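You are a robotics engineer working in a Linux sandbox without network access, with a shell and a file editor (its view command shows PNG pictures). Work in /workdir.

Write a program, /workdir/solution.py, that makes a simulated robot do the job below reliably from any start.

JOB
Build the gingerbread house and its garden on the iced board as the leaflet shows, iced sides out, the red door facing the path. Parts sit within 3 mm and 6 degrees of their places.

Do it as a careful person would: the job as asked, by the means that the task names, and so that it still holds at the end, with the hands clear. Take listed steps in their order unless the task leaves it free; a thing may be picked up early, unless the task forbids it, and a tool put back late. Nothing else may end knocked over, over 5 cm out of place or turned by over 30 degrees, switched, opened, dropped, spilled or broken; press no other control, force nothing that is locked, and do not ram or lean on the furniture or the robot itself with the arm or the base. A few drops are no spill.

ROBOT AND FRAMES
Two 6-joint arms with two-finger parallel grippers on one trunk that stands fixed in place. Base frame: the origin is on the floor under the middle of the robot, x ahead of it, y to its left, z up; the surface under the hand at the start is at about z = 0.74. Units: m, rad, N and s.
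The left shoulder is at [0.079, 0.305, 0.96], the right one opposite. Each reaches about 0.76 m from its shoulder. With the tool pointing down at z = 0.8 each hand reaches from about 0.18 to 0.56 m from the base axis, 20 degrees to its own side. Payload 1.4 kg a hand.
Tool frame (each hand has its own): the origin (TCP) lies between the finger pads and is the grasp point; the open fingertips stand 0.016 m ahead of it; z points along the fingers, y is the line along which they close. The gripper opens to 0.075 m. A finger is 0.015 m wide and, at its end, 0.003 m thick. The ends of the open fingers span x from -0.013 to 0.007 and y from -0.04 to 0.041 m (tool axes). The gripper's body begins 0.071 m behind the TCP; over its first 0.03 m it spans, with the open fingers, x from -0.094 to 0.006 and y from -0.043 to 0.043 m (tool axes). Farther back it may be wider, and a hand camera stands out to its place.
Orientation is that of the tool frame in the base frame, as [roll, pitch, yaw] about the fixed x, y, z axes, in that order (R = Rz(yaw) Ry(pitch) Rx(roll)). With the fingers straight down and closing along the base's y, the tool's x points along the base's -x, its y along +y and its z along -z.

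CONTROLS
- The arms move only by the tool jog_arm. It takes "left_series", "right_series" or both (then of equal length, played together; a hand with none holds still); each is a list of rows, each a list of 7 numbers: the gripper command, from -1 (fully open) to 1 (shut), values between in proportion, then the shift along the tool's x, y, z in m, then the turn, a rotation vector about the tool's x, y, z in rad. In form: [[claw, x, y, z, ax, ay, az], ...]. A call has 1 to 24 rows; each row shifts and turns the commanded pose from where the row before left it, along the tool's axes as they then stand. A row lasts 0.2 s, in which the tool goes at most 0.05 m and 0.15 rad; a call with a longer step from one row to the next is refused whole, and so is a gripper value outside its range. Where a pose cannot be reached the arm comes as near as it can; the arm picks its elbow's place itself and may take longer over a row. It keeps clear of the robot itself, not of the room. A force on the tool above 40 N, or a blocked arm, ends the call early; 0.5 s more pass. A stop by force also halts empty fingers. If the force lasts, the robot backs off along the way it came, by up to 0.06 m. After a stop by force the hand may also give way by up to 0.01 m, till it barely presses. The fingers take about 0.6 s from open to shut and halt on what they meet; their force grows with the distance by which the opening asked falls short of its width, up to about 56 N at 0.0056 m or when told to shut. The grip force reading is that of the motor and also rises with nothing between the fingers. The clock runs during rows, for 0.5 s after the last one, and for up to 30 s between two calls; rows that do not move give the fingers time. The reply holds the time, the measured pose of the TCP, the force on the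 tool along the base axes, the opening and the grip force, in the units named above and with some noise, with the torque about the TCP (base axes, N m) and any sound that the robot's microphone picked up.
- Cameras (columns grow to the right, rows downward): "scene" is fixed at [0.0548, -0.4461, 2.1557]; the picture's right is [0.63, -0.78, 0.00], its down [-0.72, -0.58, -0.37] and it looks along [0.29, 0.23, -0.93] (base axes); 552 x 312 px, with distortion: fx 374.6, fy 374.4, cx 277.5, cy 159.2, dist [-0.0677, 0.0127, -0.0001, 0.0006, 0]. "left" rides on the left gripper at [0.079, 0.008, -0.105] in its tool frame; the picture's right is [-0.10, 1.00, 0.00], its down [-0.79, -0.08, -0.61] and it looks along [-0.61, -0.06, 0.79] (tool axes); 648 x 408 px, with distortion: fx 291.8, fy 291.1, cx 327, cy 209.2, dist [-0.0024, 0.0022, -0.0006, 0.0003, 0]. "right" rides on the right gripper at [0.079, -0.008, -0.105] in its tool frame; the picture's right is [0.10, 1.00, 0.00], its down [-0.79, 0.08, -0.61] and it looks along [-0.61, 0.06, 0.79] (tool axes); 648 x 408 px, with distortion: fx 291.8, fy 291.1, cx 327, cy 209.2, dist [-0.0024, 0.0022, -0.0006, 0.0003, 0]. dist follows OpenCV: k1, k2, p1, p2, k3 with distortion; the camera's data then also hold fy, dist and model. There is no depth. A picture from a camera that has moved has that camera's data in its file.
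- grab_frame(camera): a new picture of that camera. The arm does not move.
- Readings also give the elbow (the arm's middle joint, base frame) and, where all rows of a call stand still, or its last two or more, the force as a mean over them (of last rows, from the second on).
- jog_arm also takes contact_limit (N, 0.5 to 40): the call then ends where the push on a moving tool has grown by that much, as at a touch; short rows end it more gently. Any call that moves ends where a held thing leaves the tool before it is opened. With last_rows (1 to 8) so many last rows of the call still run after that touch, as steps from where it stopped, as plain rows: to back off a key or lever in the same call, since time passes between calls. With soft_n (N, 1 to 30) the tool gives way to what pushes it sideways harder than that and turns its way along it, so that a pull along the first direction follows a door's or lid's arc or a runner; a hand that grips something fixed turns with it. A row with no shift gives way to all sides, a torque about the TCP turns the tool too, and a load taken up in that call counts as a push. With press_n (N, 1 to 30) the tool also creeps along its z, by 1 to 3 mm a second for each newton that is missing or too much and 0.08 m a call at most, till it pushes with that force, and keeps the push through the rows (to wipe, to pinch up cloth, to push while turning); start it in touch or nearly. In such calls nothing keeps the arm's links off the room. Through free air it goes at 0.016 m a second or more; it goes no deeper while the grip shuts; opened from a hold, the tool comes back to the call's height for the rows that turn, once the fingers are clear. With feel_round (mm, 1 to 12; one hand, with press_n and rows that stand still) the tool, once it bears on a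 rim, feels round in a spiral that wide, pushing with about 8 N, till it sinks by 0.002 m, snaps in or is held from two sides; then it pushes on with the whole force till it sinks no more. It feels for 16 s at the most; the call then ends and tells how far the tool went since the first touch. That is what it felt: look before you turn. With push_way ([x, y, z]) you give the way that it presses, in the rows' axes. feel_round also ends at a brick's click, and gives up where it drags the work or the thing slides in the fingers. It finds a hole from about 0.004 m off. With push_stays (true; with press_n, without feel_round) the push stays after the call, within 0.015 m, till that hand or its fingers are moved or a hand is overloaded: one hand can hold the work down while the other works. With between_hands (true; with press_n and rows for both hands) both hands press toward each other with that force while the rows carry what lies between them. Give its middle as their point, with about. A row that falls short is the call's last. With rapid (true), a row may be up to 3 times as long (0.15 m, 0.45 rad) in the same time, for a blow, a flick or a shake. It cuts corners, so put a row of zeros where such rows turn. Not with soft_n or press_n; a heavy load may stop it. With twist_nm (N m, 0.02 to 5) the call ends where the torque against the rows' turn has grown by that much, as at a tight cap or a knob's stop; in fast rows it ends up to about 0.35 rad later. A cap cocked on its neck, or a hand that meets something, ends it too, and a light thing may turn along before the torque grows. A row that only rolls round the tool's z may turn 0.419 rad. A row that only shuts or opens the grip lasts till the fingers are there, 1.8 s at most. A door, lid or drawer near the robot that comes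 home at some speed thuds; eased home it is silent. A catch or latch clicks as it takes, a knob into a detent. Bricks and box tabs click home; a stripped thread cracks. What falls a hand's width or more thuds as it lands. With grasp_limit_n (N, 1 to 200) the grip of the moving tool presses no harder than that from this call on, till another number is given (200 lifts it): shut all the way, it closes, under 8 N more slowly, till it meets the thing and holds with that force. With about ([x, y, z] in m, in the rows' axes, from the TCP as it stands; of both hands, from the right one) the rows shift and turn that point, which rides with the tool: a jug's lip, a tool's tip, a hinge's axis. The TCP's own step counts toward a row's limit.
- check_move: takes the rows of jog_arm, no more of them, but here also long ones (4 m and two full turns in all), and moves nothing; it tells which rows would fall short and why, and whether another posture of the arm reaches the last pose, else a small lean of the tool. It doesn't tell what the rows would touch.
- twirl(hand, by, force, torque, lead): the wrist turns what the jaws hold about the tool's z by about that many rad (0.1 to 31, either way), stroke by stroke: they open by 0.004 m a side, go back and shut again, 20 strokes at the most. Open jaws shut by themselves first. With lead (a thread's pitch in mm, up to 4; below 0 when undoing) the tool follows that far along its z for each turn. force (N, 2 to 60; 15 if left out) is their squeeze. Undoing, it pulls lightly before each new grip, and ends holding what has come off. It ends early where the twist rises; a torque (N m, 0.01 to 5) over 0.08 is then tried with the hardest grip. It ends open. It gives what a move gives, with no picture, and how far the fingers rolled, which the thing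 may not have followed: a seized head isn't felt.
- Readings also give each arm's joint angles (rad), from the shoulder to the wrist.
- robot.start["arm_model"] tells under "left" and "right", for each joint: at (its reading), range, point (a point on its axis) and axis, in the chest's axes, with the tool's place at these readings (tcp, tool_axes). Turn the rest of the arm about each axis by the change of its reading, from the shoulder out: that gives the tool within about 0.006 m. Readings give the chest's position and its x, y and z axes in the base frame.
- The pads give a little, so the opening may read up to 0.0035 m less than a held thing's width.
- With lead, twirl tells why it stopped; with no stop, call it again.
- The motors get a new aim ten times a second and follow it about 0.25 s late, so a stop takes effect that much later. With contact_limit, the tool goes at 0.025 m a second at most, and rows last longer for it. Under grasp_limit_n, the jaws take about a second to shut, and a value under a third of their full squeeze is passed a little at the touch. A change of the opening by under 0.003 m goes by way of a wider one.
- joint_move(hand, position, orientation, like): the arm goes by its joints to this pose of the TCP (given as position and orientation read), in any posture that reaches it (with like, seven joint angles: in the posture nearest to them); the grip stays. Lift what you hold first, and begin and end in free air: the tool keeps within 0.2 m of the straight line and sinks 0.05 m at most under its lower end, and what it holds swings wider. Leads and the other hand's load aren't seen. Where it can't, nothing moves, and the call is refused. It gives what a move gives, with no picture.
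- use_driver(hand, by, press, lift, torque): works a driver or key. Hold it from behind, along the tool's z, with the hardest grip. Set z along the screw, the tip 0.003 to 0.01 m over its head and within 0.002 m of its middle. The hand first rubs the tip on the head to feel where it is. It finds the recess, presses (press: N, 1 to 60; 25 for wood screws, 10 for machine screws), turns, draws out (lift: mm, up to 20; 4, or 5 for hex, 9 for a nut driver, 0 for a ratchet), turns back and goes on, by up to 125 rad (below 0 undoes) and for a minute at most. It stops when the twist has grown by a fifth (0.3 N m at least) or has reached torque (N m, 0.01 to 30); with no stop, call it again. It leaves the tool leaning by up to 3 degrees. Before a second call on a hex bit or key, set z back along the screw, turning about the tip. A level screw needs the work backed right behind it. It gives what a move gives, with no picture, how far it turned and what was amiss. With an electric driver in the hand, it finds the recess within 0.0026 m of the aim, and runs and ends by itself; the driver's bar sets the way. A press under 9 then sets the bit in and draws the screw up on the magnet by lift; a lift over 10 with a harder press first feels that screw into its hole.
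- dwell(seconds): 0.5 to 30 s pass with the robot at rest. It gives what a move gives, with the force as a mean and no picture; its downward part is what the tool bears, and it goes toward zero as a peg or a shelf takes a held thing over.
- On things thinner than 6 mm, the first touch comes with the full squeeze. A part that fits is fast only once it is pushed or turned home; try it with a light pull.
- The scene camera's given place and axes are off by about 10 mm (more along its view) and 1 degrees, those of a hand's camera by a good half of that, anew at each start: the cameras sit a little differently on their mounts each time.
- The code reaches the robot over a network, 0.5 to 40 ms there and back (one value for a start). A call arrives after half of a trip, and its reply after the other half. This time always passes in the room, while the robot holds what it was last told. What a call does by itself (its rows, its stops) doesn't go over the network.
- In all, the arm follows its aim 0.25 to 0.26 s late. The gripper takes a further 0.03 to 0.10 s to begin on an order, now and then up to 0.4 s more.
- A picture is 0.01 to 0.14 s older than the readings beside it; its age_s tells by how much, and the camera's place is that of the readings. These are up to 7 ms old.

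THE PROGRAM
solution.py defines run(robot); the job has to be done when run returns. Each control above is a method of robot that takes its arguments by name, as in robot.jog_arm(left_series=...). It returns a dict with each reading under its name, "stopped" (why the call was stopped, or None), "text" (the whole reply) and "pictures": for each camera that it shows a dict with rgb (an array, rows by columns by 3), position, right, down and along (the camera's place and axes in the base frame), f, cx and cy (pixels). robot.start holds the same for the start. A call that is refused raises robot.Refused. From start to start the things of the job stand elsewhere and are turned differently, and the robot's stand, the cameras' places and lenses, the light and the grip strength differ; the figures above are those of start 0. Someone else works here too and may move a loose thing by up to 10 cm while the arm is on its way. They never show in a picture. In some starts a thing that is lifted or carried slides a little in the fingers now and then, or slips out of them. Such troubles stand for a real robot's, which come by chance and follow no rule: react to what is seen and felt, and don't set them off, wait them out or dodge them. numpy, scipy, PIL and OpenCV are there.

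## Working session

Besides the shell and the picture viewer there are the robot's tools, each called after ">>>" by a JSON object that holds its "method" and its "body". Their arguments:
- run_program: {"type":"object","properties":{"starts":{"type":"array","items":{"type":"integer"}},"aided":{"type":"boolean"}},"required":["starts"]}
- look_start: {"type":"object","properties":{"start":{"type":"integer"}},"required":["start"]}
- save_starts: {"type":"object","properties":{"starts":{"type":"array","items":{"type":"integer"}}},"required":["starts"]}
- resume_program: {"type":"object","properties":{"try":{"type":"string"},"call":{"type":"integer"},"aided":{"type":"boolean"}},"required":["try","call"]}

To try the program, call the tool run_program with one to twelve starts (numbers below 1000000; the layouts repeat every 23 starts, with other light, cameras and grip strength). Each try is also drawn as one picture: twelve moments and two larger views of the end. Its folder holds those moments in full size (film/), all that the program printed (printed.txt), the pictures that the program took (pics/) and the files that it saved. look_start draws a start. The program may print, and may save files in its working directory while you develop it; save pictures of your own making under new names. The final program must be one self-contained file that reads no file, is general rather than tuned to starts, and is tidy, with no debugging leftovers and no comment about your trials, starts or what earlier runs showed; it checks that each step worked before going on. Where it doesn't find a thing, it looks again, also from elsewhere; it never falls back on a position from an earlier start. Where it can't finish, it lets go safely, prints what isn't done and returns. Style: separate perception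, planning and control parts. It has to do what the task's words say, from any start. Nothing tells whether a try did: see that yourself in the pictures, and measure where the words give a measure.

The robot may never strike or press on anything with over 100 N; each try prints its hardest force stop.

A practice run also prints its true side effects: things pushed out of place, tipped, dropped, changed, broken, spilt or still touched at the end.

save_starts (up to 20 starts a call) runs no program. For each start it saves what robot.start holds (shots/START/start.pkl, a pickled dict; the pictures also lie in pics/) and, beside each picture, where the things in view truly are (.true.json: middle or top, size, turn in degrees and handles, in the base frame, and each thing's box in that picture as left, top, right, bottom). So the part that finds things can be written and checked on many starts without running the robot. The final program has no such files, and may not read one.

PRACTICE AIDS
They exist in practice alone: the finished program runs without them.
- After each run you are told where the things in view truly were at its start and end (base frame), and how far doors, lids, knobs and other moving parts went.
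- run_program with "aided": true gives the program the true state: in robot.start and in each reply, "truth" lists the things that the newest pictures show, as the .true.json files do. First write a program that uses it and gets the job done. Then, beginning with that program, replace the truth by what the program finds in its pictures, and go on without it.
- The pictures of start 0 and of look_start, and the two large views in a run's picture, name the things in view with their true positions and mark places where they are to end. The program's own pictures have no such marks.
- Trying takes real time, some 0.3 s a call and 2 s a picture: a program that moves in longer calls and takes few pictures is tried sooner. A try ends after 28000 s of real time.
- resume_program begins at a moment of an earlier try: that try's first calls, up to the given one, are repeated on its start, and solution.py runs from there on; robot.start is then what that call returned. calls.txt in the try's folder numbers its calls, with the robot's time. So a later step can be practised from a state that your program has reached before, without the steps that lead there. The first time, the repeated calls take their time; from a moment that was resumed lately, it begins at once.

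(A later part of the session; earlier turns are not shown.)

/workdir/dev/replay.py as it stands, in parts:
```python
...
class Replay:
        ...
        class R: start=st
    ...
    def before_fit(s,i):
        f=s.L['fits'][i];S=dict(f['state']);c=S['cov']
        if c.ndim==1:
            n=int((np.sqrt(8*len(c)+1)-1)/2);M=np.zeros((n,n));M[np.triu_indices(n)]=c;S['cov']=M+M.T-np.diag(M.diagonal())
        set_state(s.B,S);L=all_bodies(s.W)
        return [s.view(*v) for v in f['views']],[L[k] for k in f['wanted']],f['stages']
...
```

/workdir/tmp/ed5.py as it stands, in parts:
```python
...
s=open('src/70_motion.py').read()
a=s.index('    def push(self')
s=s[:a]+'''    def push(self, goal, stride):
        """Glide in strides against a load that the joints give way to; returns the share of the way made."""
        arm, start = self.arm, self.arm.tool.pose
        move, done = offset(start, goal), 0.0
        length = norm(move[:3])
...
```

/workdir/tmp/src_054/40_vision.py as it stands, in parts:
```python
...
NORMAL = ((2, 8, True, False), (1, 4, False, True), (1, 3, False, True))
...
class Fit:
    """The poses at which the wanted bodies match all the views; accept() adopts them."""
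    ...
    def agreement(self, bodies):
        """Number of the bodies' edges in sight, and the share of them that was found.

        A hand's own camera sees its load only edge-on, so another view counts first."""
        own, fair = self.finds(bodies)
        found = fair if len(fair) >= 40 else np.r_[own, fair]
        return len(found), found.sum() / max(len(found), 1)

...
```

```bash
cd /workdir && sed -n '/^class Edges/,/^def hues/p;/^def patches/,$p' src/40_vision.py; sed -n '/^class Body/,$p' src/20_shape.py
```

```text
class Edges:
    """Model edges in one view, each with its likeness to the photo along its normal."""

    WINDOW = 3

    def __init__(self, view, wanted, shrink, reach=0, learn=False):
        drawing, photo = Drawing(view, shrink), view.shrunk(shrink) if reach else None
        model = cv2.GaussianBlur(drawing.paint(photo, learn), (0, 0), 0.9)
        is_wanted = np.array([body in wanted for body in view.bodies] + [False])
        coarse = drawing.faces[::2, ::2]
        allowed = cv2.dilate(is_wanted[drawing.bodies][coarse].astype(np.uint8), np.ones((3, 3))) > 0
        allowed &= cv2.dilate((drawing.paints == HIDDEN)[coarse].astype(np.uint8), np.ones((7, 7))) == 0
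        allowed[:4], allowed[-4:], allowed[:, :4], allowed[:, -4:] = False, False, False, False
        pixels, normals = edge_pixels(model, allowed)
        face, points = drawing.nearest_face(pixels, normals)
        keep = is_wanted[drawing.bodies[face]]
        self.view, self.shrink, self.reach, self.lens = view, shrink, reach, drawing.lens
        self.pixels, self.normals, self.points = pixels[keep], normals[keep], points[keep]
        self.bodies = drawing.bodies[face[keep]]
        self.likeness = np.zeros((0, 4 * reach + 1))
        if len(self.pixels) and reach:
            self.likeness = self.compare(unshaded(model), unshaded(cv2.GaussianBlur(photo, (0, 0), 0.6)))

    def compare(self, model, photo):
        pattern = slopes(model, self.pixels, self.normals, self.WINDOW)
        seen = slopes(photo, self.pixels, self.normals, self.WINDOW + self.reach)
        taper = np.hanning(pattern.shape[1] + 4)[2:-2].astype(np.float32)
        windows = np.lib.stride_tricks.sliding_window_view
        product = np.einsum("nsck,nkc->ns", windows(seen, len(taper), axis=1),
                            pattern * taper[:, None])
        own = (np.sum(pattern ** 2, axis=2) @ taper)[:, None]
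        other = windows(np.sum(seen ** 2, axis=2), len(taper), axis=1) @ taper
        return product / np.sqrt(own * (other + 0.06 * own + 20) + 1e-6)

    def pull(self, pose):
        """Shift of each edge along its normal, if it were nudged along with this frame."""
        x, y, z = self.points.T
        nx, ny = (self.normals * self.lens[:2]).T
        to_frame = inverse(pose) @ self.view.camera.pose
        force = np.c_[nx / z, ny / z, -(nx * x + ny * y) / z ** 2] @ to_frame[:3, :3].T
        return np.c_[force, np.cross(apply(to_frame, self.points), force)]

    def jacobian(self, free):
        """Shift of each edge along its normal for a nudge of each free body."""
        columns = []
        for body in free:
            carried = np.array([other.rides_on(body) for other in self.view.bodies], float)
            sign = carried[self.bodies] - self.view.camera.rides_on(body)
            columns.append(self.pull(body.pose) * sign[:, None])
        return np.hstack(columns)

    def information(self, bodies, pose):
        """What the edges of these bodies tell about a nudge of them all."""
        rows = (self.pull(pose) * np.sqrt(self.worth())[:, None])[self.of(bodies)]
        return rows.T @ rows

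    def of(self, bodies):
        return np.array([body in bodies for body in self.view.bodies])[self.bodies]

    def worth(self):
        """Each edge's weight; the many edges of one body share their errors."""
        return 2.0 / (1 + np.bincount(self.bodies)[self.bodies] / 40)

    def found(self):
        middle = 2 * self.reach
        return self.likeness[:, middle - 2:middle + 3].max(axis=1) > 0.7


class Belief:
    """The joint uncertainty of all that is estimated; each thing holds its own mean."""

    def __init__(self):
        self.slots = {}
        self.covariance = np.zeros((0, 0))

    def rows(self, things):
        return np.concatenate([self.slots[thing] for thing in things])

    def about(self, things):
        rows = self.rows(things)
        return self.covariance[np.ix_(rows, rows)]

    def doubt(self, thing, sigma, pivot=None):
        """Forget what was learnt of a thing and give it this uncertainty."""
        if thing not in self.slots:
            self.slots[thing] = len(self.covariance) + np.arange(len(sigma))
            self.covariance = np.pad(self.covariance, (0, len(sigma)))
        self.covariance[self.slots[thing]] = self.covariance[:, self.slots[thing]] = 0
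        self.loosen(thing, sigma, pivot)

    def loosen(self, thing, sigma, pivot=None):
        """Add uncertainty, in the thing's own axes or in those of a pivot's pose."""
        rows, root = self.slots[thing], np.diag(sigma)
        if pivot is not None:
            local = inverse(thing.pose) @ pivot
            axes = local[:3, :3]
            root = np.block([[axes, np.cross(local[:3, 3], axes.T).T], [0 * axes, axes]]) @ root
        self.covariance[np.ix_(rows, rows)] += root @ root.T

    def loosen_together(self, steps):
        """Add the uncertainty that all these things have made their steps at once."""
        rows, step = self.rows(steps), np.concatenate(list(steps.values()))
        self.covariance[np.ix_(rows, rows)] += np.outer(step, step)

    def predict(self, thing, sources, gain, noise):
        """The thing's error becomes gain times its sources' errors, plus noise."""
        rows, origin = self.slots[thing], self.rows(sources)
        self.covariance[rows] = gain @ self.covariance[origin]
        self.covariance[:, rows] = self.covariance[:, origin] @ gain.T
        self.covariance[np.ix_(rows, rows)] += noise

    def update(self, things, step, covariance):
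        """Some things were measured; all that is tied to them follows."""
        before = self.about(things)
        gain = np.linalg.solve(before, self.covariance[self.rows(things)]).T
        after = self.covariance - gain @ (before - covariance) @ gain.T
        self.covariance = (after + after.T) / 2
        for thing, rows in self.slots.items():
            thing.move(gain[rows] @ step)


def best_guess(merit, jacobian, centre, covariance, reach):
    """Among draws from the prior, the nudge that puts most edges on their like."""
    rng = np.random.default_rng(0)
    root = np.linalg.cholesky(covariance)
    root = root @ np.linalg.svd(jacobian @ root, full_matrices=False)[2][:7].T
    soft = cv2.GaussianBlur(cv2.dilate(merit.astype(np.float32), np.ones((1, 3))), (9, 1), 1.6)
    soft = np.pad(soft - 0.7 * soft.mean(axis=1, keepdims=True), ((0, 0), (1, 1)))
    rows = np.arange(len(merit))[:, None]
    best = np.zeros(root.shape[1])
    for scale in (1.0, 1.0, 1.0, 0.5, 0.3, 0.15):
        draws = best + scale * rng.standard_normal((300, len(best)))
        draws[0] = best
        moves = (jacobian @ centre)[:, None] + (jacobian @ root) @ draws.T
        index = np.clip(np.rint(2 * (moves + reach)).astype(int) + 1, 0, soft.shape[1] - 1)
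        best = draws[np.argmax(soft[rows, index].sum(axis=0) - 0.5 * np.sum(draws ** 2, axis=1))]
    return centre + root @ best


def solve_step(edge_sets, free, centre, covariance, search):
    """One nudge of all free bodies; returns it with its covariance."""
    information = np.linalg.inv(covariance)
    jacobian = np.vstack([edges.jacobian(free) for edges in edge_sets])
    likeness = np.vstack([edges.likeness for edges in edge_sets])
    worth = np.concatenate([edges.worth() for edges in edge_sets])
    if len(likeness) < 5:
        return centre, covariance
    reach = edge_sets[0].reach
    merit = np.clip(likeness, 0, 1) ** 3
    step = best_guess(merit, jacobian, centre, covariance, reach) if search else 0 * centre
    before, here, after = likeness[:, :-2], likeness[:, 1:-1], likeness[:, 2:]
    peak = np.where((here > before) & (here >= after) & (here > 0.5), merit[:, 1:-1], 0)
    place = (np.arange(1, likeness.shape[1] - 1) - 2 * reach
             + 0.5 * (after - before) / np.maximum(2 * here - before - after, 1e-6)) / 2
    rows = np.arange(len(likeness))
    for width in (3.0, 2.2, 1.6, 1.2, 1.0, 0.8, 0.8):
        miss = place - (jacobian @ step)[:, None]
        weights = peak / (1 + (miss / width) ** 2) ** 2
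        choice = weights.argmax(axis=1)
        weight = weights[rows, choice] * worth
        hessian = information + (jacobian * weight[:, None]).T @ jacobian
        step = np.linalg.solve(hessian, information @ centre
                               + jacobian.T @ (weight * np.where(weight > 0, place[rows, choice], 0)))
    return step, np.linalg.inv(hessian)


def uncertain(belief, views, wanted):
    """The estimated bodies on which the wanted ones' places in the views depend."""
    ends = list(wanted) + [view.camera for view in views]
    return [thing for thing in belief.slots if any(end.rides_on(thing) for end in ends)]


# Stages of a fit: shrink factor, reach in pixels, search, learn the colours.
ROUGH = ((4, 12, True, False), (2, 6, False, False), (1, 4, False, True), (1, 3, False, True))
NORMAL = ((2, 8, True, False), (1, 4, False, True), (1, 3, False, True))
FINE = ((1, 6, True, True), (1, 3, False, True))


class Fit:
    """The poses at which the wanted bodies match all the views; accept() adopts them."""

    def __init__(self, belief, views, wanted, stages=NORMAL):
        self.belief, self.views = belief, views
        self.free = uncertain(belief, views, wanted)
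        means = [body.local for body in self.free]
        for shrink, reach, search, learn in stages:
            self.edges = [Edges(view, wanted, shrink, reach, learn) for view in views]
            centre = np.concatenate([offset(b.local, mean) for b, mean in zip(self.free, means)])
            step, self.covariance = solve_step(
                self.edges, self.free, centre, belief.about(self.free), search)
            for body, part in zip(self.free, step.reshape(-1, 6)):
                body.move(part)
        self.step = np.concatenate([offset(mean, b.local) for b, mean in zip(self.free, means)])
        for body, mean in zip(self.free, means):
            body.local = mean

    def accept(self):
        self.belief.update(self.free, self.step, self.covariance)

    def finds(self, bodies):
        """Which of the bodies' edges were found: by the hand that holds them, and by others."""
        own, fair = [np.zeros(0, bool)], [np.zeros(0, bool)]
        for edges in self.edges:
            held = all(body.parent is edges.view.camera.parent for body in bodies)
            (own if held else fair).append(edges.found()[edges.of(bodies)])
        return np.concatenate(own), np.concatenate(fair)

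    def agreement(self, bodies):
        """Number of the bodies' edges in sight, and the share of them that was found.

        A hand's own camera sees its load only edge-on, so another view counts first."""
        own, fair = self.finds(bodies)
        found = fair if len(fair) >= 40 else np.r_[own, fair]
        return len(found), found.sum() / max(len(found), 1)

    def merit(self, bodies):
        own, fair = self.finds(bodies)
        return np.sum(fair - 0.4) + 0.5 * np.sum(own - 0.4)


def hues(colours, brightness=0.1):
def patches(shape):
    """Small patches all over a shape: their middles, their normals times area, their hues in light and shade."""
    extent, parts = np.ptp(shape.corners, axis=0), []
    cell = min(np.sqrt(extent[0] * extent[2] / 130), 0.006)
    size = 4 * int(extent.max() / cell + 3)
    for axes in [turn(x=k * 90 * DEG) for k in range(4)] + [turn(y=k * 90 * DEG) for k in (-1, 1)]:
        camera = Body("", local=shifts(shape.middle) @ axes @ shift(z=-2.0))
        drawing = Drawing(types.SimpleNamespace(
            camera=camera, bodies=[Body("", shape)], size=(size, size),
            lens=np.array([8 / cell, 8 / cell, size / 2, size / 2])), 1)
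        (rays, nearness), faces = drawing.rays(), drawing.faces[::2, ::2]
        solid = (faces > 0)[..., None]
        fields = np.dstack([rays / np.maximum(nearness, 0.1)[..., None], COLOURS[drawing.paints[faces]], solid])
        sums = (fields * solid).reshape(size // 4, 4, size // 4, 4, 7).mean(axis=(1, 3)).reshape(-1, 7)
        sums = sums[sums[:, 6] > 0.3]
        means = sums / sums[:, 6:]
        parts.append(np.c_[apply(camera.pose, means[:, :3]), np.outer(sums[:, 6], -axes[:3, 2]) * cell ** 2,
                           hues(0.65 * means[:, 3:6]), hues(0.3 * means[:, 3:6])])
    return np.split(np.concatenate(parts).astype(np.float32), 4, axis=1)


class Surprise:
    """What a view shows that the model does not explain, for finding a piece by its colours."""

    SPREAD = 0.16

    def __init__(self, view, piece):
        view = view.but(bodies=[body for body in view.bodies if body is not piece])
        drawing, photo = Drawing(view, 2), view.shrunk(2)
        model = drawing.paint(photo, True)
        seen, expected = (hues(cv2.GaussianBlur(p, (0, 0), 1.0) / drawing.gain) for p in (photo, model))
        surprise = cv2.erode(self.distance(seen, expected).clip(0, 2.5), np.ones((3, 3)))
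        self.rays, nearness = drawing.rays()
        self.fields = np.dstack([seen, surprise, nearness]).astype(np.float32)
        self.to_camera, self.lens = inverse(view.camera.pose), drawing.lens.astype(np.float32)

    def distance(self, hue, other):
        return np.sum((hue - other) ** 2, axis=-1) / self.SPREAD ** 2

    def at(self, points):
        """Hue and surprise at points in the camera's axes, and whether they are in sight."""
        depth = np.maximum(points[..., 2], NEAR)
        u, v = ((points[..., k] / depth * self.lens[k] + self.lens[2 + k] + 0.5).astype(np.int32) for k in (0, 1))
        height, width = self.fields.shape[:2]
        fields = self.fields[v.clip(0, height - 1), u.clip(0, width - 1)]
        in_sight = (u >= 0) & (u < width) & (v >= 0) & (v < height) & (fields[..., 4] * (depth - 0.006) < 1)
        return fields[..., :3], fields[..., 3], in_sight & (depth > 0.04)

    def blobs(self, shape, count=2):
        """Points on the known things, behind the largest surprises in the colours of a piece."""
        hue, surprise, nearness = np.split(self.fields, (3, 4), axis=2)
        points = apply(inverse(self.to_camera), self.rays / np.maximum(nearness, 0.8))
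        on_table = np.all((points > np.r_[Ground.LOW, 0.7]) & (points < np.r_[Ground.HIGH, 0.9]), axis=2)
        unlike = np.min([self.distance(hue, own) for own in patches(shape)[2][::8]], axis=0)
        weights = (on_table * np.maximum(surprise[..., 0] - unlike - 0.7, 0))
        chosen = np.flatnonzero(weights)
        if len(chosen) == 0:
            return []
        points, weights = points.reshape(-1, 3)[chosen], (weights / nearness[..., 0] ** 2).ravel()[chosen]
        seeds, radius, found = points[::len(points) // 300 + 1], 0.5 * np.ptp(shape.corners, axis=0).max(), []
        near = np.linalg.norm(seeds[:, None] - points, axis=2) < radius
        while len(found) < count and weights.any():
            members = near[np.argmax(near @ weights)]
            found.append(np.average(points[members], axis=0, weights=weights[members] + 1e-9))
            weights = weights * ~members
        return found

    def score(self, shape, poses):
        """For each pose, how much of the surprise a piece there would explain."""
        middles, areas, lit, shaded = patches(shape)
        poses, scores = (self.to_camera @ poses).astype(np.float32), []
        areas = areas * np.sum(poses[0, :3, 3] ** 2)
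        for part in np.array_split(poses, len(poses) // 300 + 1):
            axes = part[:, :3, :3].transpose(0, 2, 1)
            points = middles @ axes + part[:, None, :3, 3]
            facing = np.maximum(-np.sum((areas @ axes) * points, axis=2), 0) / np.sum(points ** 2, axis=2) ** 1.5
            hue, surprise, in_sight = self.at(points)
            unlike = np.minimum(self.distance(hue, lit), self.distance(hue, shaded) + 0.2)
            scores.append(np.sum(facing * in_sight * (surprise - unlike.clip(0, 4)), axis=1))
        return np.concatenate(scores)


def hunt(surprises, shape, poses, pivot, sigma, count=3):
    """The few poses, near the given ones, at which a piece best explains the surprises."""
    rng = np.random.default_rng(0)
    for scale, keep in ((1.0, 24), (0.6, 12), (0.35, 6), (0.2, count), (0, count)):
        scores = sum(surprise.score(shape, poses) for surprise in surprises)
        corners, best = poses[:, :3, :3] @ shape.corners.T + poses[:, :3, 3:], []
        while len(best) < keep and np.isfinite(scores).any():
            best.append(scores.argmax())
            scores[np.abs(corners - corners[best[-1]]).max(axis=(1, 2)) < 0.008] = -np.inf
        if scale:
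            steps = np.r_[np.zeros((1, 6)), scale * sigma * rng.standard_normal((60, 6))]
            poses = np.concatenate([pivot @ nudges(steps) @ inverse(pivot) @ pose for pose in poses[best]])
    return poses[best]
class Body:
    """A thing in a tree of poses."""

    def __init__(self, name, shape=None, parent=None, local=None):
        self.name, self.shape, self.parent = name, shape, parent
        self.local = np.eye(4) if local is None else local

    @property
    def pose(self):
        return self.local if self.parent is None else self.parent.pose @ self.local

    @property
    def middle(self):
        return apply(self.pose, self.shape.middle)

    def put(self, pose):
        self.local = pose if self.parent is None else inverse(self.parent.pose) @ pose

    def rides_on(self, other):
        return self is other or (self.parent is not None and self.parent.rides_on(other))

    def boxes(self):
        return self.shape.boxes.at(self.pose)

    @contextlib.contextmanager
    def supposed(self, pose):
        """For a while, the body counts as being at this pose."""
        before = self.local
        self.put(pose)
        try:
            yield
        finally:
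            self.local = before

    def move(self, step):
        self.local = self.local @ nudge(step)

    def attach(self, parent):
        """Hang the body on another parent without moving it."""
        pose = self.pose
        self.parent = parent
        self.put(pose)
```

```bash
cd /workdir && cat > tmp/y3.py <<'E'
exec(open('/workdir/dev/replay.py').read())
run=sys.argv[1];R=Replay(run);W=R.W;out=[];last=None
for i,f in enumerate(R.L['fits']):
    S=f['state']
    if f['wanted'][0]==1 and len(f['wanted'])>1 and f['stages']==NORMAL and all(a[2] is None for a in S['arms']):
        V,wanted,st=R.before_fit(i);F=Fit(W.belief,V,wanted,st)
        new=[p for p in wanted[1:] if last is None or p not in last];last=wanted
        out+=[(run,i,p.name,p in new,len(V),*F.agreement([p])) for p in wanted]
pickle.dump(out,open('tmp/y3_%s.pkl'%run,'wb'))
E
nproc; ls runs | grep "^053\|^055" | xargs -P 8 -n 1 env OMP_NUM_THREADS=1 python3 tmp/y3.py; python3 - <<'E'
import pickle,glob,numpy as np
X=sum([pickle.load(open(f,'rb')) for f in glob.glob('/workdir/tmp/y3_*.pkl')],[])
for n in sorted({x[2] for x in X}):
    for tag,sel in (('new',lambda x:x[3]),('old',lambda x:not x[3] and x[4]==2),('insp',lambda x:not x[3] and x[4]==1)):
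        v=[x for x in X if x[2]==n and sel(x) and x[5]>=50]
        if v: print('%-12s %-4s %3d'%(n,tag,len(v)),'min %.2f p5 %.2f med %.2f'%tuple(np.percentile([x[6] for x in v],(0,5,50))),'n%d'%np.median([x[5] for x in v]),end=' | ')
    print()
E
```

```text
2
board        old  189 min 0.54 p5 0.75 med 0.90 n1119 | board        insp  86 min 0.23 p5 0.46 med 0.94 n563 | 
cane         new   26 min 0.66 p5 0.68 med 0.84 n183 | cane         old  118 min 0.62 p5 0.71 med 0.86 n220 | cane         insp  87 min 0.43 p5 0.75 med 0.89 n76 | 
door gable   new   14 min 0.88 p5 0.89 med 0.93 n802 | door gable   old  161 min 0.39 p5 0.74 med 0.88 n378 | door gable   insp  73 min 0.72 p5 0.77 med 0.86 n142 | 
fence        new   27 min 0.84 p5 0.90 med 0.96 n335 | fence        old   12 min 0.89 p5 0.90 med 0.93 n309 | fence        insp  56 min 0.84 p5 0.85 med 0.94 n94 | 
garden rack  new    1 min 0.98 p5 0.98 med 0.98 n150 | garden rack  insp   5 min 0.90 p5 0.92 med 0.99 n204 | 
panel rack   new    1 min 0.98 p5 0.98 med 0.98 n245 | panel rack   insp   7 min 0.85 p5 0.86 med 0.98 n588 | 
roof         new   28 min 0.84 p5 0.88 med 0.93 n1144 | roof         old  206 min 0.61 p5 0.78 med 0.92 n884 | roof         insp 106 min 0.39 p5 0.78 med 0.94 n487 | 
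small tree   new   13 min 0.90 p5 0.92 med 0.99 n241 | small tree   old   20 min 0.64 p5 0.78 med 0.87 n193 | small tree   insp  19 min 0.84 p5 0.86 med 0.94 n130 | 
stick        new   14 min 0.66 p5 0.67 med 0.79 n372 | stick        old   66 min 0.47 p5 0.67 med 0.81 n246 | stick        insp  53 min 0.29 p5 0.58 med 0.88 n88 | 
tall tree    new   14 min 0.94 p5 0.95 med 0.97 n288 | tall tree    old   32 min 0.88 p5 0.91 med 0.97 n259 | tall tree    insp  28 min 0.88 p5 0.93 med 0.96 n137 | 
wall         new   28 min 0.59 p5 0.63 med 0.79 n321 | wall         old  181 min 0.41 p5 0.57 med 0.82 n120 | wall         insp  42 min 0.62 p5 0.63 med 0.81 n69 | 
window gable new   14 min 0.55 p5 0.76 med 0.93 n568 | window gable old  105 min 0.39 p5 0.78 med 0.90 n120 | window gable insp  22 min 0.69 p5 0.70 med 0.87 n151 | 
```

```bash
cd /workdir && wc -l src/*.py && ls runs | tail -5 && cat dev/build.py
```

```text
   158 src/10_geometry.py
   216 src/20_shape.py
   342 src/30_kit.py
   603 src/40_vision.py
   198 src/50_arm.py
   236 src/55_world.py
   346 src/60_plan.py
   162 src/62_paths.py
   156 src/70_motion.py
   590 src/80_task.py
  3007 total
054_start110
054_start111
054_start112
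055_start108
055_start111
"""build.py EXPERIMENT [TRY CALL] : writes solution.py with hooks; build.py final"""
import sys,glob,pickle,zlib,base64
s=''.join(open(f).read() for f in sorted(glob.glob('/workdir/src/*.py')))
if sys.argv[1]!='final':
    s+=open('/workdir/dev/hooks.py').read()+open('/workdir/dev/'+sys.argv[1]+'.py').read()
    if len(sys.argv)>2:
        L=pickle.loads(zlib.decompress(open('/workdir/runs/%s/log.pkl'%sys.argv[2],'rb').read()));c=int(sys.argv[3])
        st=L.get('start')
        if st is None:
            st=pickle.load(open('/workdir/shots/%s/start.pkl'%sys.argv[2].split('start')[1],'rb'))
            for p in st['pictures'].values(): p['rgb']=p['rgb'].shape
        s+='\nCALL0=%d\nSTATE=%r\n'%(c,base64.b64encode(zlib.compress(pickle.dumps((st,L['states'][c])))).decode())
compile(s,'solution.py','exec');open('/workdir/solution.py','w').write(s);print(len(s.split('\n')),'lines')
```

```bash
cd /workdir && cat src/80_task.py
```

```text
# ============================================================================
# The task
# ============================================================================

PADS = np.array([(0, 0, 0.012), (0.007, 0, -0.02), (-0.03, 0, -0.02)])
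NUDGED = np.array([0.002, 0.002, 0, 0, 0, 0.01])
SHOVED = np.array([0.012, 0.012, 0, 0, 0, 0.12])
HOOK = np.array([0.02, 0, 0.052])
SHIFTED = 0.008  # a thing that is found this far off calls for a new plan
SETBACK = 2.5    # and so does a step that turns out this much costlier
PROBES = [0.0004 * np.sqrt(max(k - 2, 0)) * np.array([np.cos(2.4 * k), np.sin(2.4 * k)]) for k in range(18)]


class Seating:
    """How a held piece stands to the pose in which it is to be let go; in the axes of the support."""

    def __init__(self, arm, place, pose):
        self.arm, self.piece, self.place, self.pose = arm, arm.held, place, pose
        self.planned = pose @ inverse(arm.held.local)
        self.cameras = [arm]

    def tool(self, height, aside=0.0):
        """The tool pose for this height along the way in; a round piece keeps the roll it has."""
        roll = offset(self.pose, self.planned @ self.piece.local)[3] if self.piece.name == "stick" else 0.0
        return (self.place.support.pose @ shifts(self.place.way * height + aside)
                @ self.pose @ turn(x=roll) @ inverse(self.piece.local))

    def misses(self):
        joints = JOINTS[self.piece.name]
        return apply(inverse(self.place.support.pose) @ self.piece.pose, joints) - apply(self.pose, joints)

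    def height(self):
        return (self.misses() @ self.place.way).mean()

    def sideways(self):
        return self.misses().mean(axis=0) - self.place.way * self.height()

    def is_centred(self):
        """Whether the piece is true in those ways that its place does not see to."""
        if self.piece.name == "cane":
            return abs(offset(self.place.support.pose @ self.pose, self.piece.pose)[5]) < 2 * DEG
        return not self.place.loose or norm(self.sideways()) < 0.001

    def is_tipped(self):
        """Whether a fence has one end of its tenon in the slot and the other on the rim."""
        heights = self.misses() @ self.place.way
        return self.piece.name == "fence" and heights.min() < 0.006 and np.ptp(heights) > 0.004


class Builder:
    def __init__(self, robot):
        self.start = robot.start
        self.world = World(robot.start)
        self.eyes = Eyes(robot, self.world)
        self.planner = Planner(self.world)
        self.drives = {}
        for arm in self.world.arms:
            self.drives[arm] = Drive(robot, self.world, arm, self.drives)
        self.poor_posts = []
        self.attempts = collections.Counter()
        self.origins = {rack: np.eye(4) for rack in self.world.racks}  # where it stood, in its own frame

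    # Getting about

    def go(self, arm, *postures):
        """Take the arm to the first of these postures that it has a way to; the other one makes way if it must."""
        world, other = self.world, self.world.other(arm)
        in_the_way = arm.boxes(postures[0]).gap(other.boxes(), 0.07) < 0.07 and not other.held
        path = None if in_the_way else find_path(world, arm, postures[0])
        if path is None:
            self.drives[other].travel(find_path(world, other, REST) or [])
            paths = (find_path(world, arm, posture, gap) for gap in (0.003, 0.001) for posture in postures)
            path = next(filter(None, paths), None)
        if path is None:
            raise Stuck("no free way for the %s arm" % arm.name)
        self.drives[arm].travel(path)

    def tour(self, spot, distance, arms=None):
        """Yield one view of a spot after another, each from somewhere else."""
        world = self.world
        for arm in arms or sorted(world.arms, key=lambda arm: -arm.side * spot[1]):
            for posture in overviews(world, arm, spot, distance) if arm.held is None else ():
                with contextlib.suppress(Stuck):
                    self.go(arm, posture)
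                    if arm.opening < 0.06:
                        self.drives[arm].jaws(FULL_OPENING)
                    yield self.eyes.view(arm)

    # Finding things

    def survey(self):
        """Find the board, the racks and the leaflet, and learn how the arms err."""
        world, eyes = self.world, self.eyes
        overhead = View(self.start["pictures"]["scene"], world.overhead, [])
        for body in [world.board] + world.racks + [world.leaflet]:
            eyes.find(overhead, body)
        for arm in world.arms:
            eyes.calibrate(arm, arm.sight)
        for arm in world.arms[::-1]:
            self.locate(world.board, [arm])
            for rack in world.racks:
                if rack in world.unknown or rack.pose[1, 3] * arm.side > 0:
                    self.locate(rack)
            self.go(arm, REST)
        if world.leaflet in world.unknown:
            eyes.find(eyes.view(), world.leaflet)

    def locate(self, body, arms=None):
        """Measure the board or a rack with a hand's camera; if it is not there, search for it."""
        world, eyes, members = self.world, self.eyes, self.world.on(body)
        if body not in world.unknown:
            for view in itertools.islice(self.tour(body.middle, 0.3, arms), 2):
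                if eyes.match([view], members, members, ROUGH, 0.6, 80) or eyes.find(view, body):
                    return
        for arm in world.arms:
            self.go(arm, REST)
        spots = [(0.5, y, TABLE_Z) for y in (0, 0.33, -0.33)]
        if eyes.find(eyes.view(), body):
            spots.insert(0, body.middle)
        for spot in spots:
            for view in itertools.islice(self.tour(np.array(spot), 0.33), 2):
                if eyes.find(view, body):
                    return
        raise Stuck("the %s is nowhere to be seen" % body.name)

    def relocate(self, rack):
        """Measure a rack that has been moved."""
        self.world.belief.loosen(rack, SHOVED)
        for piece in self.world.on(rack)[1:]:
            self.world.rattle(piece)
        self.locate(rack)

    def search(self, piece):
        """Find a piece that has fallen or been moved."""
        world, eyes = self.world, self.eyes
        below = np.r_[piece.middle[:2], TABLE_Z]
        for spot in [below] + [np.array((0.45, y, TABLE_Z)) for y in (0, 0.33, -0.33)]:
            for view in itertools.islice(self.tour(spot, 0.28), 3):
                standing_ = [body for body in world.things() if body is not world.leaflet]
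                eyes.match([view], standing_, standing_, NORMAL)
                if eyes.find_stray([view], piece):
                    return
        raise Stuck("the %s is nowhere to be seen" % piece.name)

    def sees(self, arm, body, stages, share=0.5):
        """Measure a thing that is to be handled, along with what it stands on and what else stands there."""
        world, support = self.world, body.parent or body
        members = world.on(support)
        if support in world.racks:
            world.belief.loosen(support, NUDGED)
        return self.eyes.match([self.eyes.view(arm)], members, members, stages, share)

    def watch(self, arm, others, tools):
        """Post the free hand where it sees the arm's piece at the last of these tool poses."""
        world, piece, watcher = self.world, arm.held, self.world.other(arm)
        keep_out = Boxes.join([arm.boxes()] + [arm.boxes(arm.solve(tool)) for tool in tools])
        spots = np.array([*JOINTS[piece.name]] + [HOOK] * (piece.name == "cane"))
        with arm.supposed(arm.solve(tools[-1])):
            postures = viewpoint(world, watcher, piece, others, spots, keep_out,
                                 0.1 * sharpness(world, arm, piece, others), self.poor_posts)
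        for posture in postures[:8]:
            path = find_path(world, watcher, posture)
            if path is not None:
                self.drives[watcher].travel(path)
                if watcher.opening < 0.06:
                    self.drives[watcher].jaws(FULL_OPENING)
                return [arm, watcher]
        return [arm]

    def track(self, piece, cameras, others, stages):
        return self.eyes.track([self.eyes.view(arm) for arm in cameras], piece, others, stages)

    def confirm(self, piece, cameras, others):
        """Make sure how a piece sits in the fingers after it was carried."""
        if not self.track(piece, cameras, others, NORMAL):
            raise Stuck("the %s cannot be made out in the fingers" % piece.name)

    # Taking and passing

    def close_in(self, arm, body, grasp, look):
        """From the stand-off, bring the open fingers round a thing."""
        drive, limit = self.drives[arm], 0.0028 if body.name == "stick" else 0.004
        if not look(NORMAL):
            raise Stuck("the %s hand does not see the %s" % (arm.name, body.name))
        drive.settle(body.pose @ grasp.poses @ shift(z=-STAND_OFF), PADS, 0.002, 2)
        drive.glide(body.pose @ grasp.poses @ shift(z=-0.003))
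        if not look(FINE) or drive.settle(body.pose @ grasp.poses, PADS, 0.0012, 6) > limit:
            drive.draw_back()
            raise Stuck("the %s hand does not get round the %s" % (arm.name, body.name))

    def reach_for(self, arm, body, grasp):
        """Bring the open fingers round a thing where it stands; returns False if it is found to have moved."""
        world, drive, support = self.world, self.drives[arm], body.parent or body
        planned = body.pose @ grasp.poses
        self.go(arm, look_out(world, arm, planned @ shift(z=-STAND_OFF), support))
        drive.prepare(grasp.openings)
        if body in world.pieces:
            world.rattle(body)
        if not self.sees(arm, body, NORMAL, 0.58) and support in world.racks:
            self.relocate(support)
            drive.prepare(grasp.openings)
        if misfit(planned, body.pose @ grasp.poses, PADS) > SHIFTED:
            return False
        self.go(arm, arm.solve(body.pose @ grasp.poses @ shift(z=-STAND_OFF)))
        self.close_in(arm, body, grasp, lambda stages: self.sees(arm, body, stages))
        return True

    def grip(self, arm, piece, grasp):
        """Close the fingers, which centres the piece between them."""
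        drive = self.drives[arm]
        if not drive.pinch(grasp.widths, piece.name in CANDY):
            drive.jaws(grasp.openings)
            self.world.jostle(piece, IN_HAND, arm.tool.pose)
            drive.draw_back()
            raise Stuck("the %s hand missed the %s" % (arm.name, piece.name))
        aside = offset(grasp.poses, inverse(piece.pose) @ arm.tool.pose) * (1, 0, 1, 0, 1, 0)
        piece.parent, piece.local = arm.tool, inverse(grasp.poses @ nudge(aside))
        arm.held, arm.width = piece, float(grasp.widths)
        self.world.jostle(piece, IN_HAND, arm.tool.pose)

    def let_go(self, arm):
        drive, arm.held = self.drives[arm], None
        drive.jaws(opening_to_leave(self.world, arm))
        drive.draw_back()

    def set_down(self, arm):
        """Leave a piece on the table, for want of a better place."""
        self.go(arm, *resting_spots(self.world, arm), arm.joints)
        arm.held.attach(None)
        self.let_go(arm)

    def take(self, arm, piece, grasp):
        """Draw a piece out of where it stands; if it sticks, leave it there for another try."""
        world, drive, way_out = self.world, self.drives[arm], self.planner.way_out(piece)
        if not self.reach_for(arm, piece, grasp):
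            return
        support, world.stands[piece], gripped = piece.parent, piece.pose, arm.tool.pose
        self.grip(arm, piece, grasp)
        if drive.push(shifts(way_out * 0.015 / norm(way_out)) @ gripped, 0.007) < 0.7:
            drive.glide(gripped, pace=0.004, free=False)
            piece.attach(support)
            piece.put(world.stands[piece])
            self.let_go(arm)
            raise Stuck("the %s sticks" % piece.name)
        lifted = shifts(way_out) @ gripped
        drive.glide(lifted, pace=0.006, free=False)
        drive.settle(lifted, PADS, 0.006, 2)

    def hand_over(self, giver, grasp):
        piece, taker = giver.held, self.world.other(giver)
        fingers = taker.fingers + giver.fingers
        postures = self.planner.meeting(giver, grasp)
        if not postures:
            raise Stuck("the hands cannot meet")
        self.go(giver, postures[0])
        planned = present_grasp(giver)
        self.confirm(piece, self.watch(giver, giver.fingers, [giver.tool.pose])[-1:], fingers)

        def still_fits():
            return (self.planner.passing_cost(giver, present_grasp(giver), grasp)
                    < self.planner.passing_cost(giver, planned, grasp) + SETBACK)

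        def look(stages):
            return (self.track(piece, [taker, giver], fingers, stages) or stages is FINE) and still_fits()

        if not still_fits():
            return
        self.drives[taker].prepare(grasp.openings)
        self.go(taker, taker.solve(piece.pose @ grasp.poses @ shift(z=-STAND_OFF - 0.01)))
        self.close_in(taker, piece, grasp, look)
        self.grip(taker, piece, grasp)
        self.let_go(giver)

    # Sliding the racks

    def shove(self, rack, goal):
        """Slide a rack over the table with open fingers, and note where it belongs."""
        world, (cost, arm, hold) = self.world, self.planner.shove(rack, goal)
        self.attempts[rack] += 1
        if not np.isfinite(cost):
            raise Stuck("no way to slide the %s" % rack.name)
        move = offset(rack.pose, goal)
        if not self.reach_for(arm, rack, hold):
            return
        drive, start = self.drives[arm], rack.pose
        touch = until_touch(start @ hold.poses, arm.opening, np.sign(move[1]) * start[:3, 1],
                            Boxes.join([body.boxes() for body in world.on(rack)]))
        drive.glide(touch, pace=0.004)
        rack.move(move * drive.push(start @ nudge(move) @ inverse(start) @ touch, 0.012))
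        drive.glide(rack.pose @ hold.poses, pace=0.004, free=False)
        drive.draw_back()
        self.relocate(rack)
        self.origins[rack] = inverse(rack.pose) @ start @ self.origins[rack]

    def draw_near(self, pieces):
        """Draw a rack nearer if none of these pieces is within easy reach; tell whether it was tried."""
        rack = pieces[0].parent
        if rack in self.world.racks and self.attempts[rack] < 3 and min(map(self.planner.reach_cost, pieces)) > 1.5:
            goal = self.planner.nearer_pose(rack)
            if goal is not None:
                self.shove(rack, goal)
                return True
        return False

    def displaced(self, rack):
        move = offset(np.eye(4), self.origins[rack])
        return norm(move[:3]) > 0.025 or norm(move[3:]) > 15 * DEG

    # Putting in place

    def post_watch(self, seating, *heights):
        tools = [seating.tool(0) @ shift(z=-STAND_OFF)] + [seating.tool(height) for height in heights]
        seating.cameras = self.watch(seating.arm, self.world.on(seating.place.support), tools)

    def measure(self, seating):
        if seating.place.kind in HOUSE:
            self.world.sway()
        self.track(seating.piece, seating.cameras, self.world.on(seating.place.support), FINE)

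    def insert(self, arm, place):
        """Put the held piece in its place, unless it turns out to sit too badly in the fingers."""
        world, drive = self.world, self.drives[arm]
        costs, poses = self.planner.leaves(arm, arm.held, place, present_grasp(arm), GRACE)
        seating = Seating(arm, place, poses[0])

        def still_fits():
            return self.planner.leaves(arm, arm.held, place, present_grasp(arm), GRACE)[0][0] <= costs[0] + SETBACK

        hovers = np.array([seating.tool(place.depth + gap) for gap in (0.04, 0.03, 0.02, 0.012)])
        if misfit(arm.tool.pose, hovers[-1], PADS) > 0.03:
            hovers = arm.solve(hovers)
            merits = np.minimum(margin(hovers), 0.05) + np.minimum(arm.boxes(hovers).gap(world.obstacles()), 0.005)
            self.go(arm, *hovers[np.argsort(-merits, kind="stable")])
        self.post_watch(seating, 0, place.mouth)
        self.confirm(arm.held, seating.cameras, world.on(place.support))
        if not still_fits():
            return
        drive.glide(seating.tool(seating.height()), seating.tool(place.mouth + HOVER + 0.002), pace=0.006)
        self.measure(seating)
        if self.lower(seating, still_fits):
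            self.centre(seating)
            return self.release(seating)
        self.back_out(seating, place.depth + 2 * HOVER - seating.height())
        if still_fits():
            raise Stuck("the %s does not go in" % place.name)

    def lower(self, seating, still_fits):
        """Try the piece lightly, again and again, until it sinks in; tell whether it did."""
        place, drive = seating.place, self.drives[seating.arm]
        aside, blocks = np.zeros(3), 0
        while blocks < len(PROBES) and still_fits():
            level = seating.height()
            probe = (PROBES[blocks] + (0, self.world.swayed(place))) @ [np.cross((0, 1, 0), place.way), (0, 1, 0)]
            aim = max(min(level, place.mouth + 0.004) - 0.011, 0.0 if place.drop else -0.003)
            drive.glide(seating.tool(level, aside + probe), seating.tool(aim, aside + probe), pace=0.004, free=False)
            if not 0.003 < seating.height() < aim + 0.0045:
                self.measure(seating)
            if seating.is_tipped():
                self.ease_in(seating)
            if seating.height() < 0.0016 + 0.0001 * blocks + 0.2 * place.drop:
                return True
            if seating.height() > aim + 0.0045:
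                blocks += 1
                aside = np.clip(aside - 0.5 * (seating.sideways() - probe), -0.003, 0.003)
                self.back_out(seating, HOVER)
            else:
                aside = 0 * aside
        return not place.lean and seating.height() < 0.0035

    def ease_in(self, seating):
        """Slide a tipped piece towards its lower end, so that the other one drops in when it is let go."""
        piece, place, along = seating.piece, seating.place, seating.piece.pose[:3, 0]
        self.drives[seating.arm].glide(shifts(-0.003 * np.sign(along[2]) * along) @ seating.arm.tool.pose,
                                       pace=0.002, free=False)
        piece.put(place.support.pose @ place.pose)

    def back_out(self, seating, by):
        way = seating.place.support.pose[:3, :3] @ seating.place.way
        self.drives[seating.arm].glide(shifts(0.004 * way) @ seating.arm.tool.pose,
                                       seating.tool(seating.height() + by), pace=0.007)

    def centre(self, seating):
        """Bring a piece that has room to shift or to turn to the middle of its place."""
        drive = self.drives[seating.arm]
        for step in range(5):
            if seating.is_centred():
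                break
            if step:
                drive.press_on(seating.tool(seating.height()))
            else:
                drive.glide(seating.tool(0), pace=0.003, free=False)
            self.measure(seating)

    def release(self, seating):
        piece, place = seating.piece, seating.place.upright
        sunk = -place.way * (place.drop + seating.height()) * bool(place.drop)
        piece.attach(place.support)
        piece.local, place.piece = shifts(sunk) @ piece.local, piece
        self.world.jostle(piece, 2 * SEATED)
        self.let_go(seating.arm)
        if place.support is self.world.board:
            self.check(place, seating.cameras)

    def stand_up(self, place):
        """Push a leaning gable upright with the fingertips, so that it drops into its slot."""
        piece, (cost, arm, hold, goal) = place.piece, self.planner.prod(place)
        if np.isfinite(cost) and self.reach_for(arm, piece, hold):
            drive = self.drives[arm]
            drive.glide(goal, pace=0.003, free=False)
            drive.settle(goal, PADS[:1], 0.0015, 2)
            drive.draw_back()
            piece.local = place.pose
            self.world.jostle(piece, 2 * SEATED + TIPPED)
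            self.inspect()

    def adjust(self, place):
        """Set a piece true that is down in its place, without lifting it."""
        world, piece = self.world, place.piece
        arm, grasps = min(((arm, self.planner.takes(arm, piece, np.zeros(3), GRACE)) for arm in world.arms),
                          key=lambda choice: choice[1].costs.min())
        grasp = grasps[grasps.costs.argmin()]
        if grasp.costs < 12 and self.reach_for(arm, piece, grasp):
            self.grip(arm, piece, grasp)
            poses, held = place.poses(), inverse(place.support.pose) @ piece.pose
            seating = Seating(arm, place, poses[np.abs(poses - held).sum(axis=(1, 2)).argmin()])
            try:
                self.post_watch(seating, 0)
                self.measure(seating)
                self.drives[arm].glide(seating.tool(0), pace=0.003, free=False)
                self.measure(seating)
                self.centre(seating)
            finally:
                self.release(seating)

    # Checking

    def is_crooked(self, place):
        return (place.piece is not None and self.attempts[place] < 3
                and not place.holds(place.piece, 0.0025 if place.loose or place.kind == "cane" else 0.003))

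    def check(self, place, cameras):
        """Look at a piece that was just let go, and at everything if something seems amiss."""
        shares = self.eyes.review([self.eyes.view(arm) for arm in cameras])
        if place.piece not in shares or min(shares.values()) < 0.4 or any(map(self.is_crooked, self.world.places)):
            self.inspect()

    def inspect(self):
        """Look the work over from both sides, and free each place whose piece is not in it."""
        world, best = self.world, {}
        for arm in world.arms:
            for view in itertools.islice(self.tour(world.board.middle + (0, 0, 0.04), 0.24, [arm]), 1):
                for piece, share in self.eyes.review([view]).items():
                    best[piece] = max(best.get(piece, 0), share)
            self.go(arm, REST)
        for piece, share in best.items():
            if share < 0.35:
                world.lose(piece)
            else:
                world.claim(piece)

    # The order of things

    def free_pieces(self, place):
        """The pieces that could fill a place; strays come first."""
        world = self.world
        placed = [other.piece for other in world.places]
        free = [piece for piece in world.pieces if piece.name == place.kind and piece not in placed]
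        return [piece for piece in free if piece.parent not in world.racks] or free

    def plan(self, place):
        """The cheapest route for a piece to this place; one that is held too badly for any goes back to its rack."""
        world, planner = self.world, self.planner
        for arm in world.arms:
            if arm.held:
                starts = [(arm, present_grasp(arm))]
                route = planner.route(arm.held, place, starts)
                return route if np.isfinite(route.cost) else planner.route(arm.held, world.homes[arm.held], starts)
        return min((planner.route(piece, place, planner.first_holds(piece)) for piece in self.free_pieces(place)),
                   key=lambda route: route.cost)

    def advance(self, place):
        """Do the next thing that brings a piece nearer to this place."""
        if not self.held() and self.draw_near(self.free_pieces(place)):
            return
        route = self.plan(place)
        if not np.isfinite(route.cost):
            raise Stuck("no way to bring the %s to its place" % place.name)
        arm, grasp = route.holds[0]
        try:
            if arm.held is None:
                self.take(arm, route.piece, grasp)
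            elif len(route.holds) > 1:
                grasp = route.holds[1][1]
                self.hand_over(arm, grasp)
            else:
                self.insert(arm, route.place)
        except Stuck:
            self.planner.shun(route.piece, grasp)
            raise

    def recover(self):
        """After a mishap, settle which hand holds what; the free one is to watch from elsewhere."""
        world = self.world
        for arm in world.arms:
            if np.abs(self.drives[arm].lag()).max() > 0.05:
                self.drives[arm].regain()
            piece, other = arm.held, world.other(arm)
            if piece and arm.squeeze < HOLDING:
                arm.held = None
                if other.held is piece:
                    piece.attach(other.tool)
                else:
                    world.lose(piece)
        for arm in world.arms:
            if arm.held and arm.held.parent is not arm.tool:
                self.let_go(arm)
            elif arm.held:
                self.poor_posts.append(world.other(arm).camera.pose[:3, 3])

    def held(self):
        return next((arm.held for arm in self.world.arms if arm.held), None)

    def next_place(self):
        """The first place, in the leaflet's order, that there is work to do for."""
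        held = self.held()
        return next((place for place in self.world.places if (
            place.piece is None and place.kind == held.name if held else
            place.piece is None or self.is_crooked(place))), None)

    def step(self, place):
        """Do the next thing for a place; with none left, look whether all is well."""
        world = self.world
        missing = [body for body in [world.board] + world.racks + world.pieces if body in world.unknown]
        if missing:
            (self.search if missing[0] in world.pieces else self.locate)(missing[0])
        elif place is None:
            self.inspect()
            return self.next_place() is None
        elif place.piece is None:
            self.advance(place)
        else:
            self.attempts[place] += 1
            (self.stand_up if place.props(place.piece) else self.adjust)(place)
        return False

    def build(self):
        mishaps = collections.Counter()
        with contextlib.suppress(Stuck):
            self.survey()
        for _ in range(150):
            place = self.next_place()
            try:
                if self.step(place):
                    return
            except Stuck as mishap:
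                print("Trying again: %s." % mishap)
                mishaps[place] += 1
                with contextlib.suppress(Stuck):
                    self.recover()
                if mishaps[place] > 7:
                    return

    def tidy_up(self):
        """Put back what is still in a hand and the racks that were drawn near, and take both hands clear."""
        for _ in range(8):
            with contextlib.suppress(Stuck):
                self.recover()
                if self.held():
                    self.advance(self.world.homes[self.held()])
                for rack in self.world.racks:
                    if not self.held() and self.displaced(rack):
                        self.shove(rack, rack.pose @ self.origins[rack])
        for arm in self.world.arms:
            with contextlib.suppress(Stuck):
                if arm.held:
                    self.set_down(arm)
                self.go(arm, REST)

    def undone(self):
        return [place.name for place in self.world.places if place.piece is None or not place.holds(place.piece)]


def run(robot):
    builder = Builder(robot)
    builder.build()
    builder.tidy_up()
    undone = builder.undone()
    print("Not done: %s." % ", ".join(undone) if undone else "The house and its garden are built.")
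```

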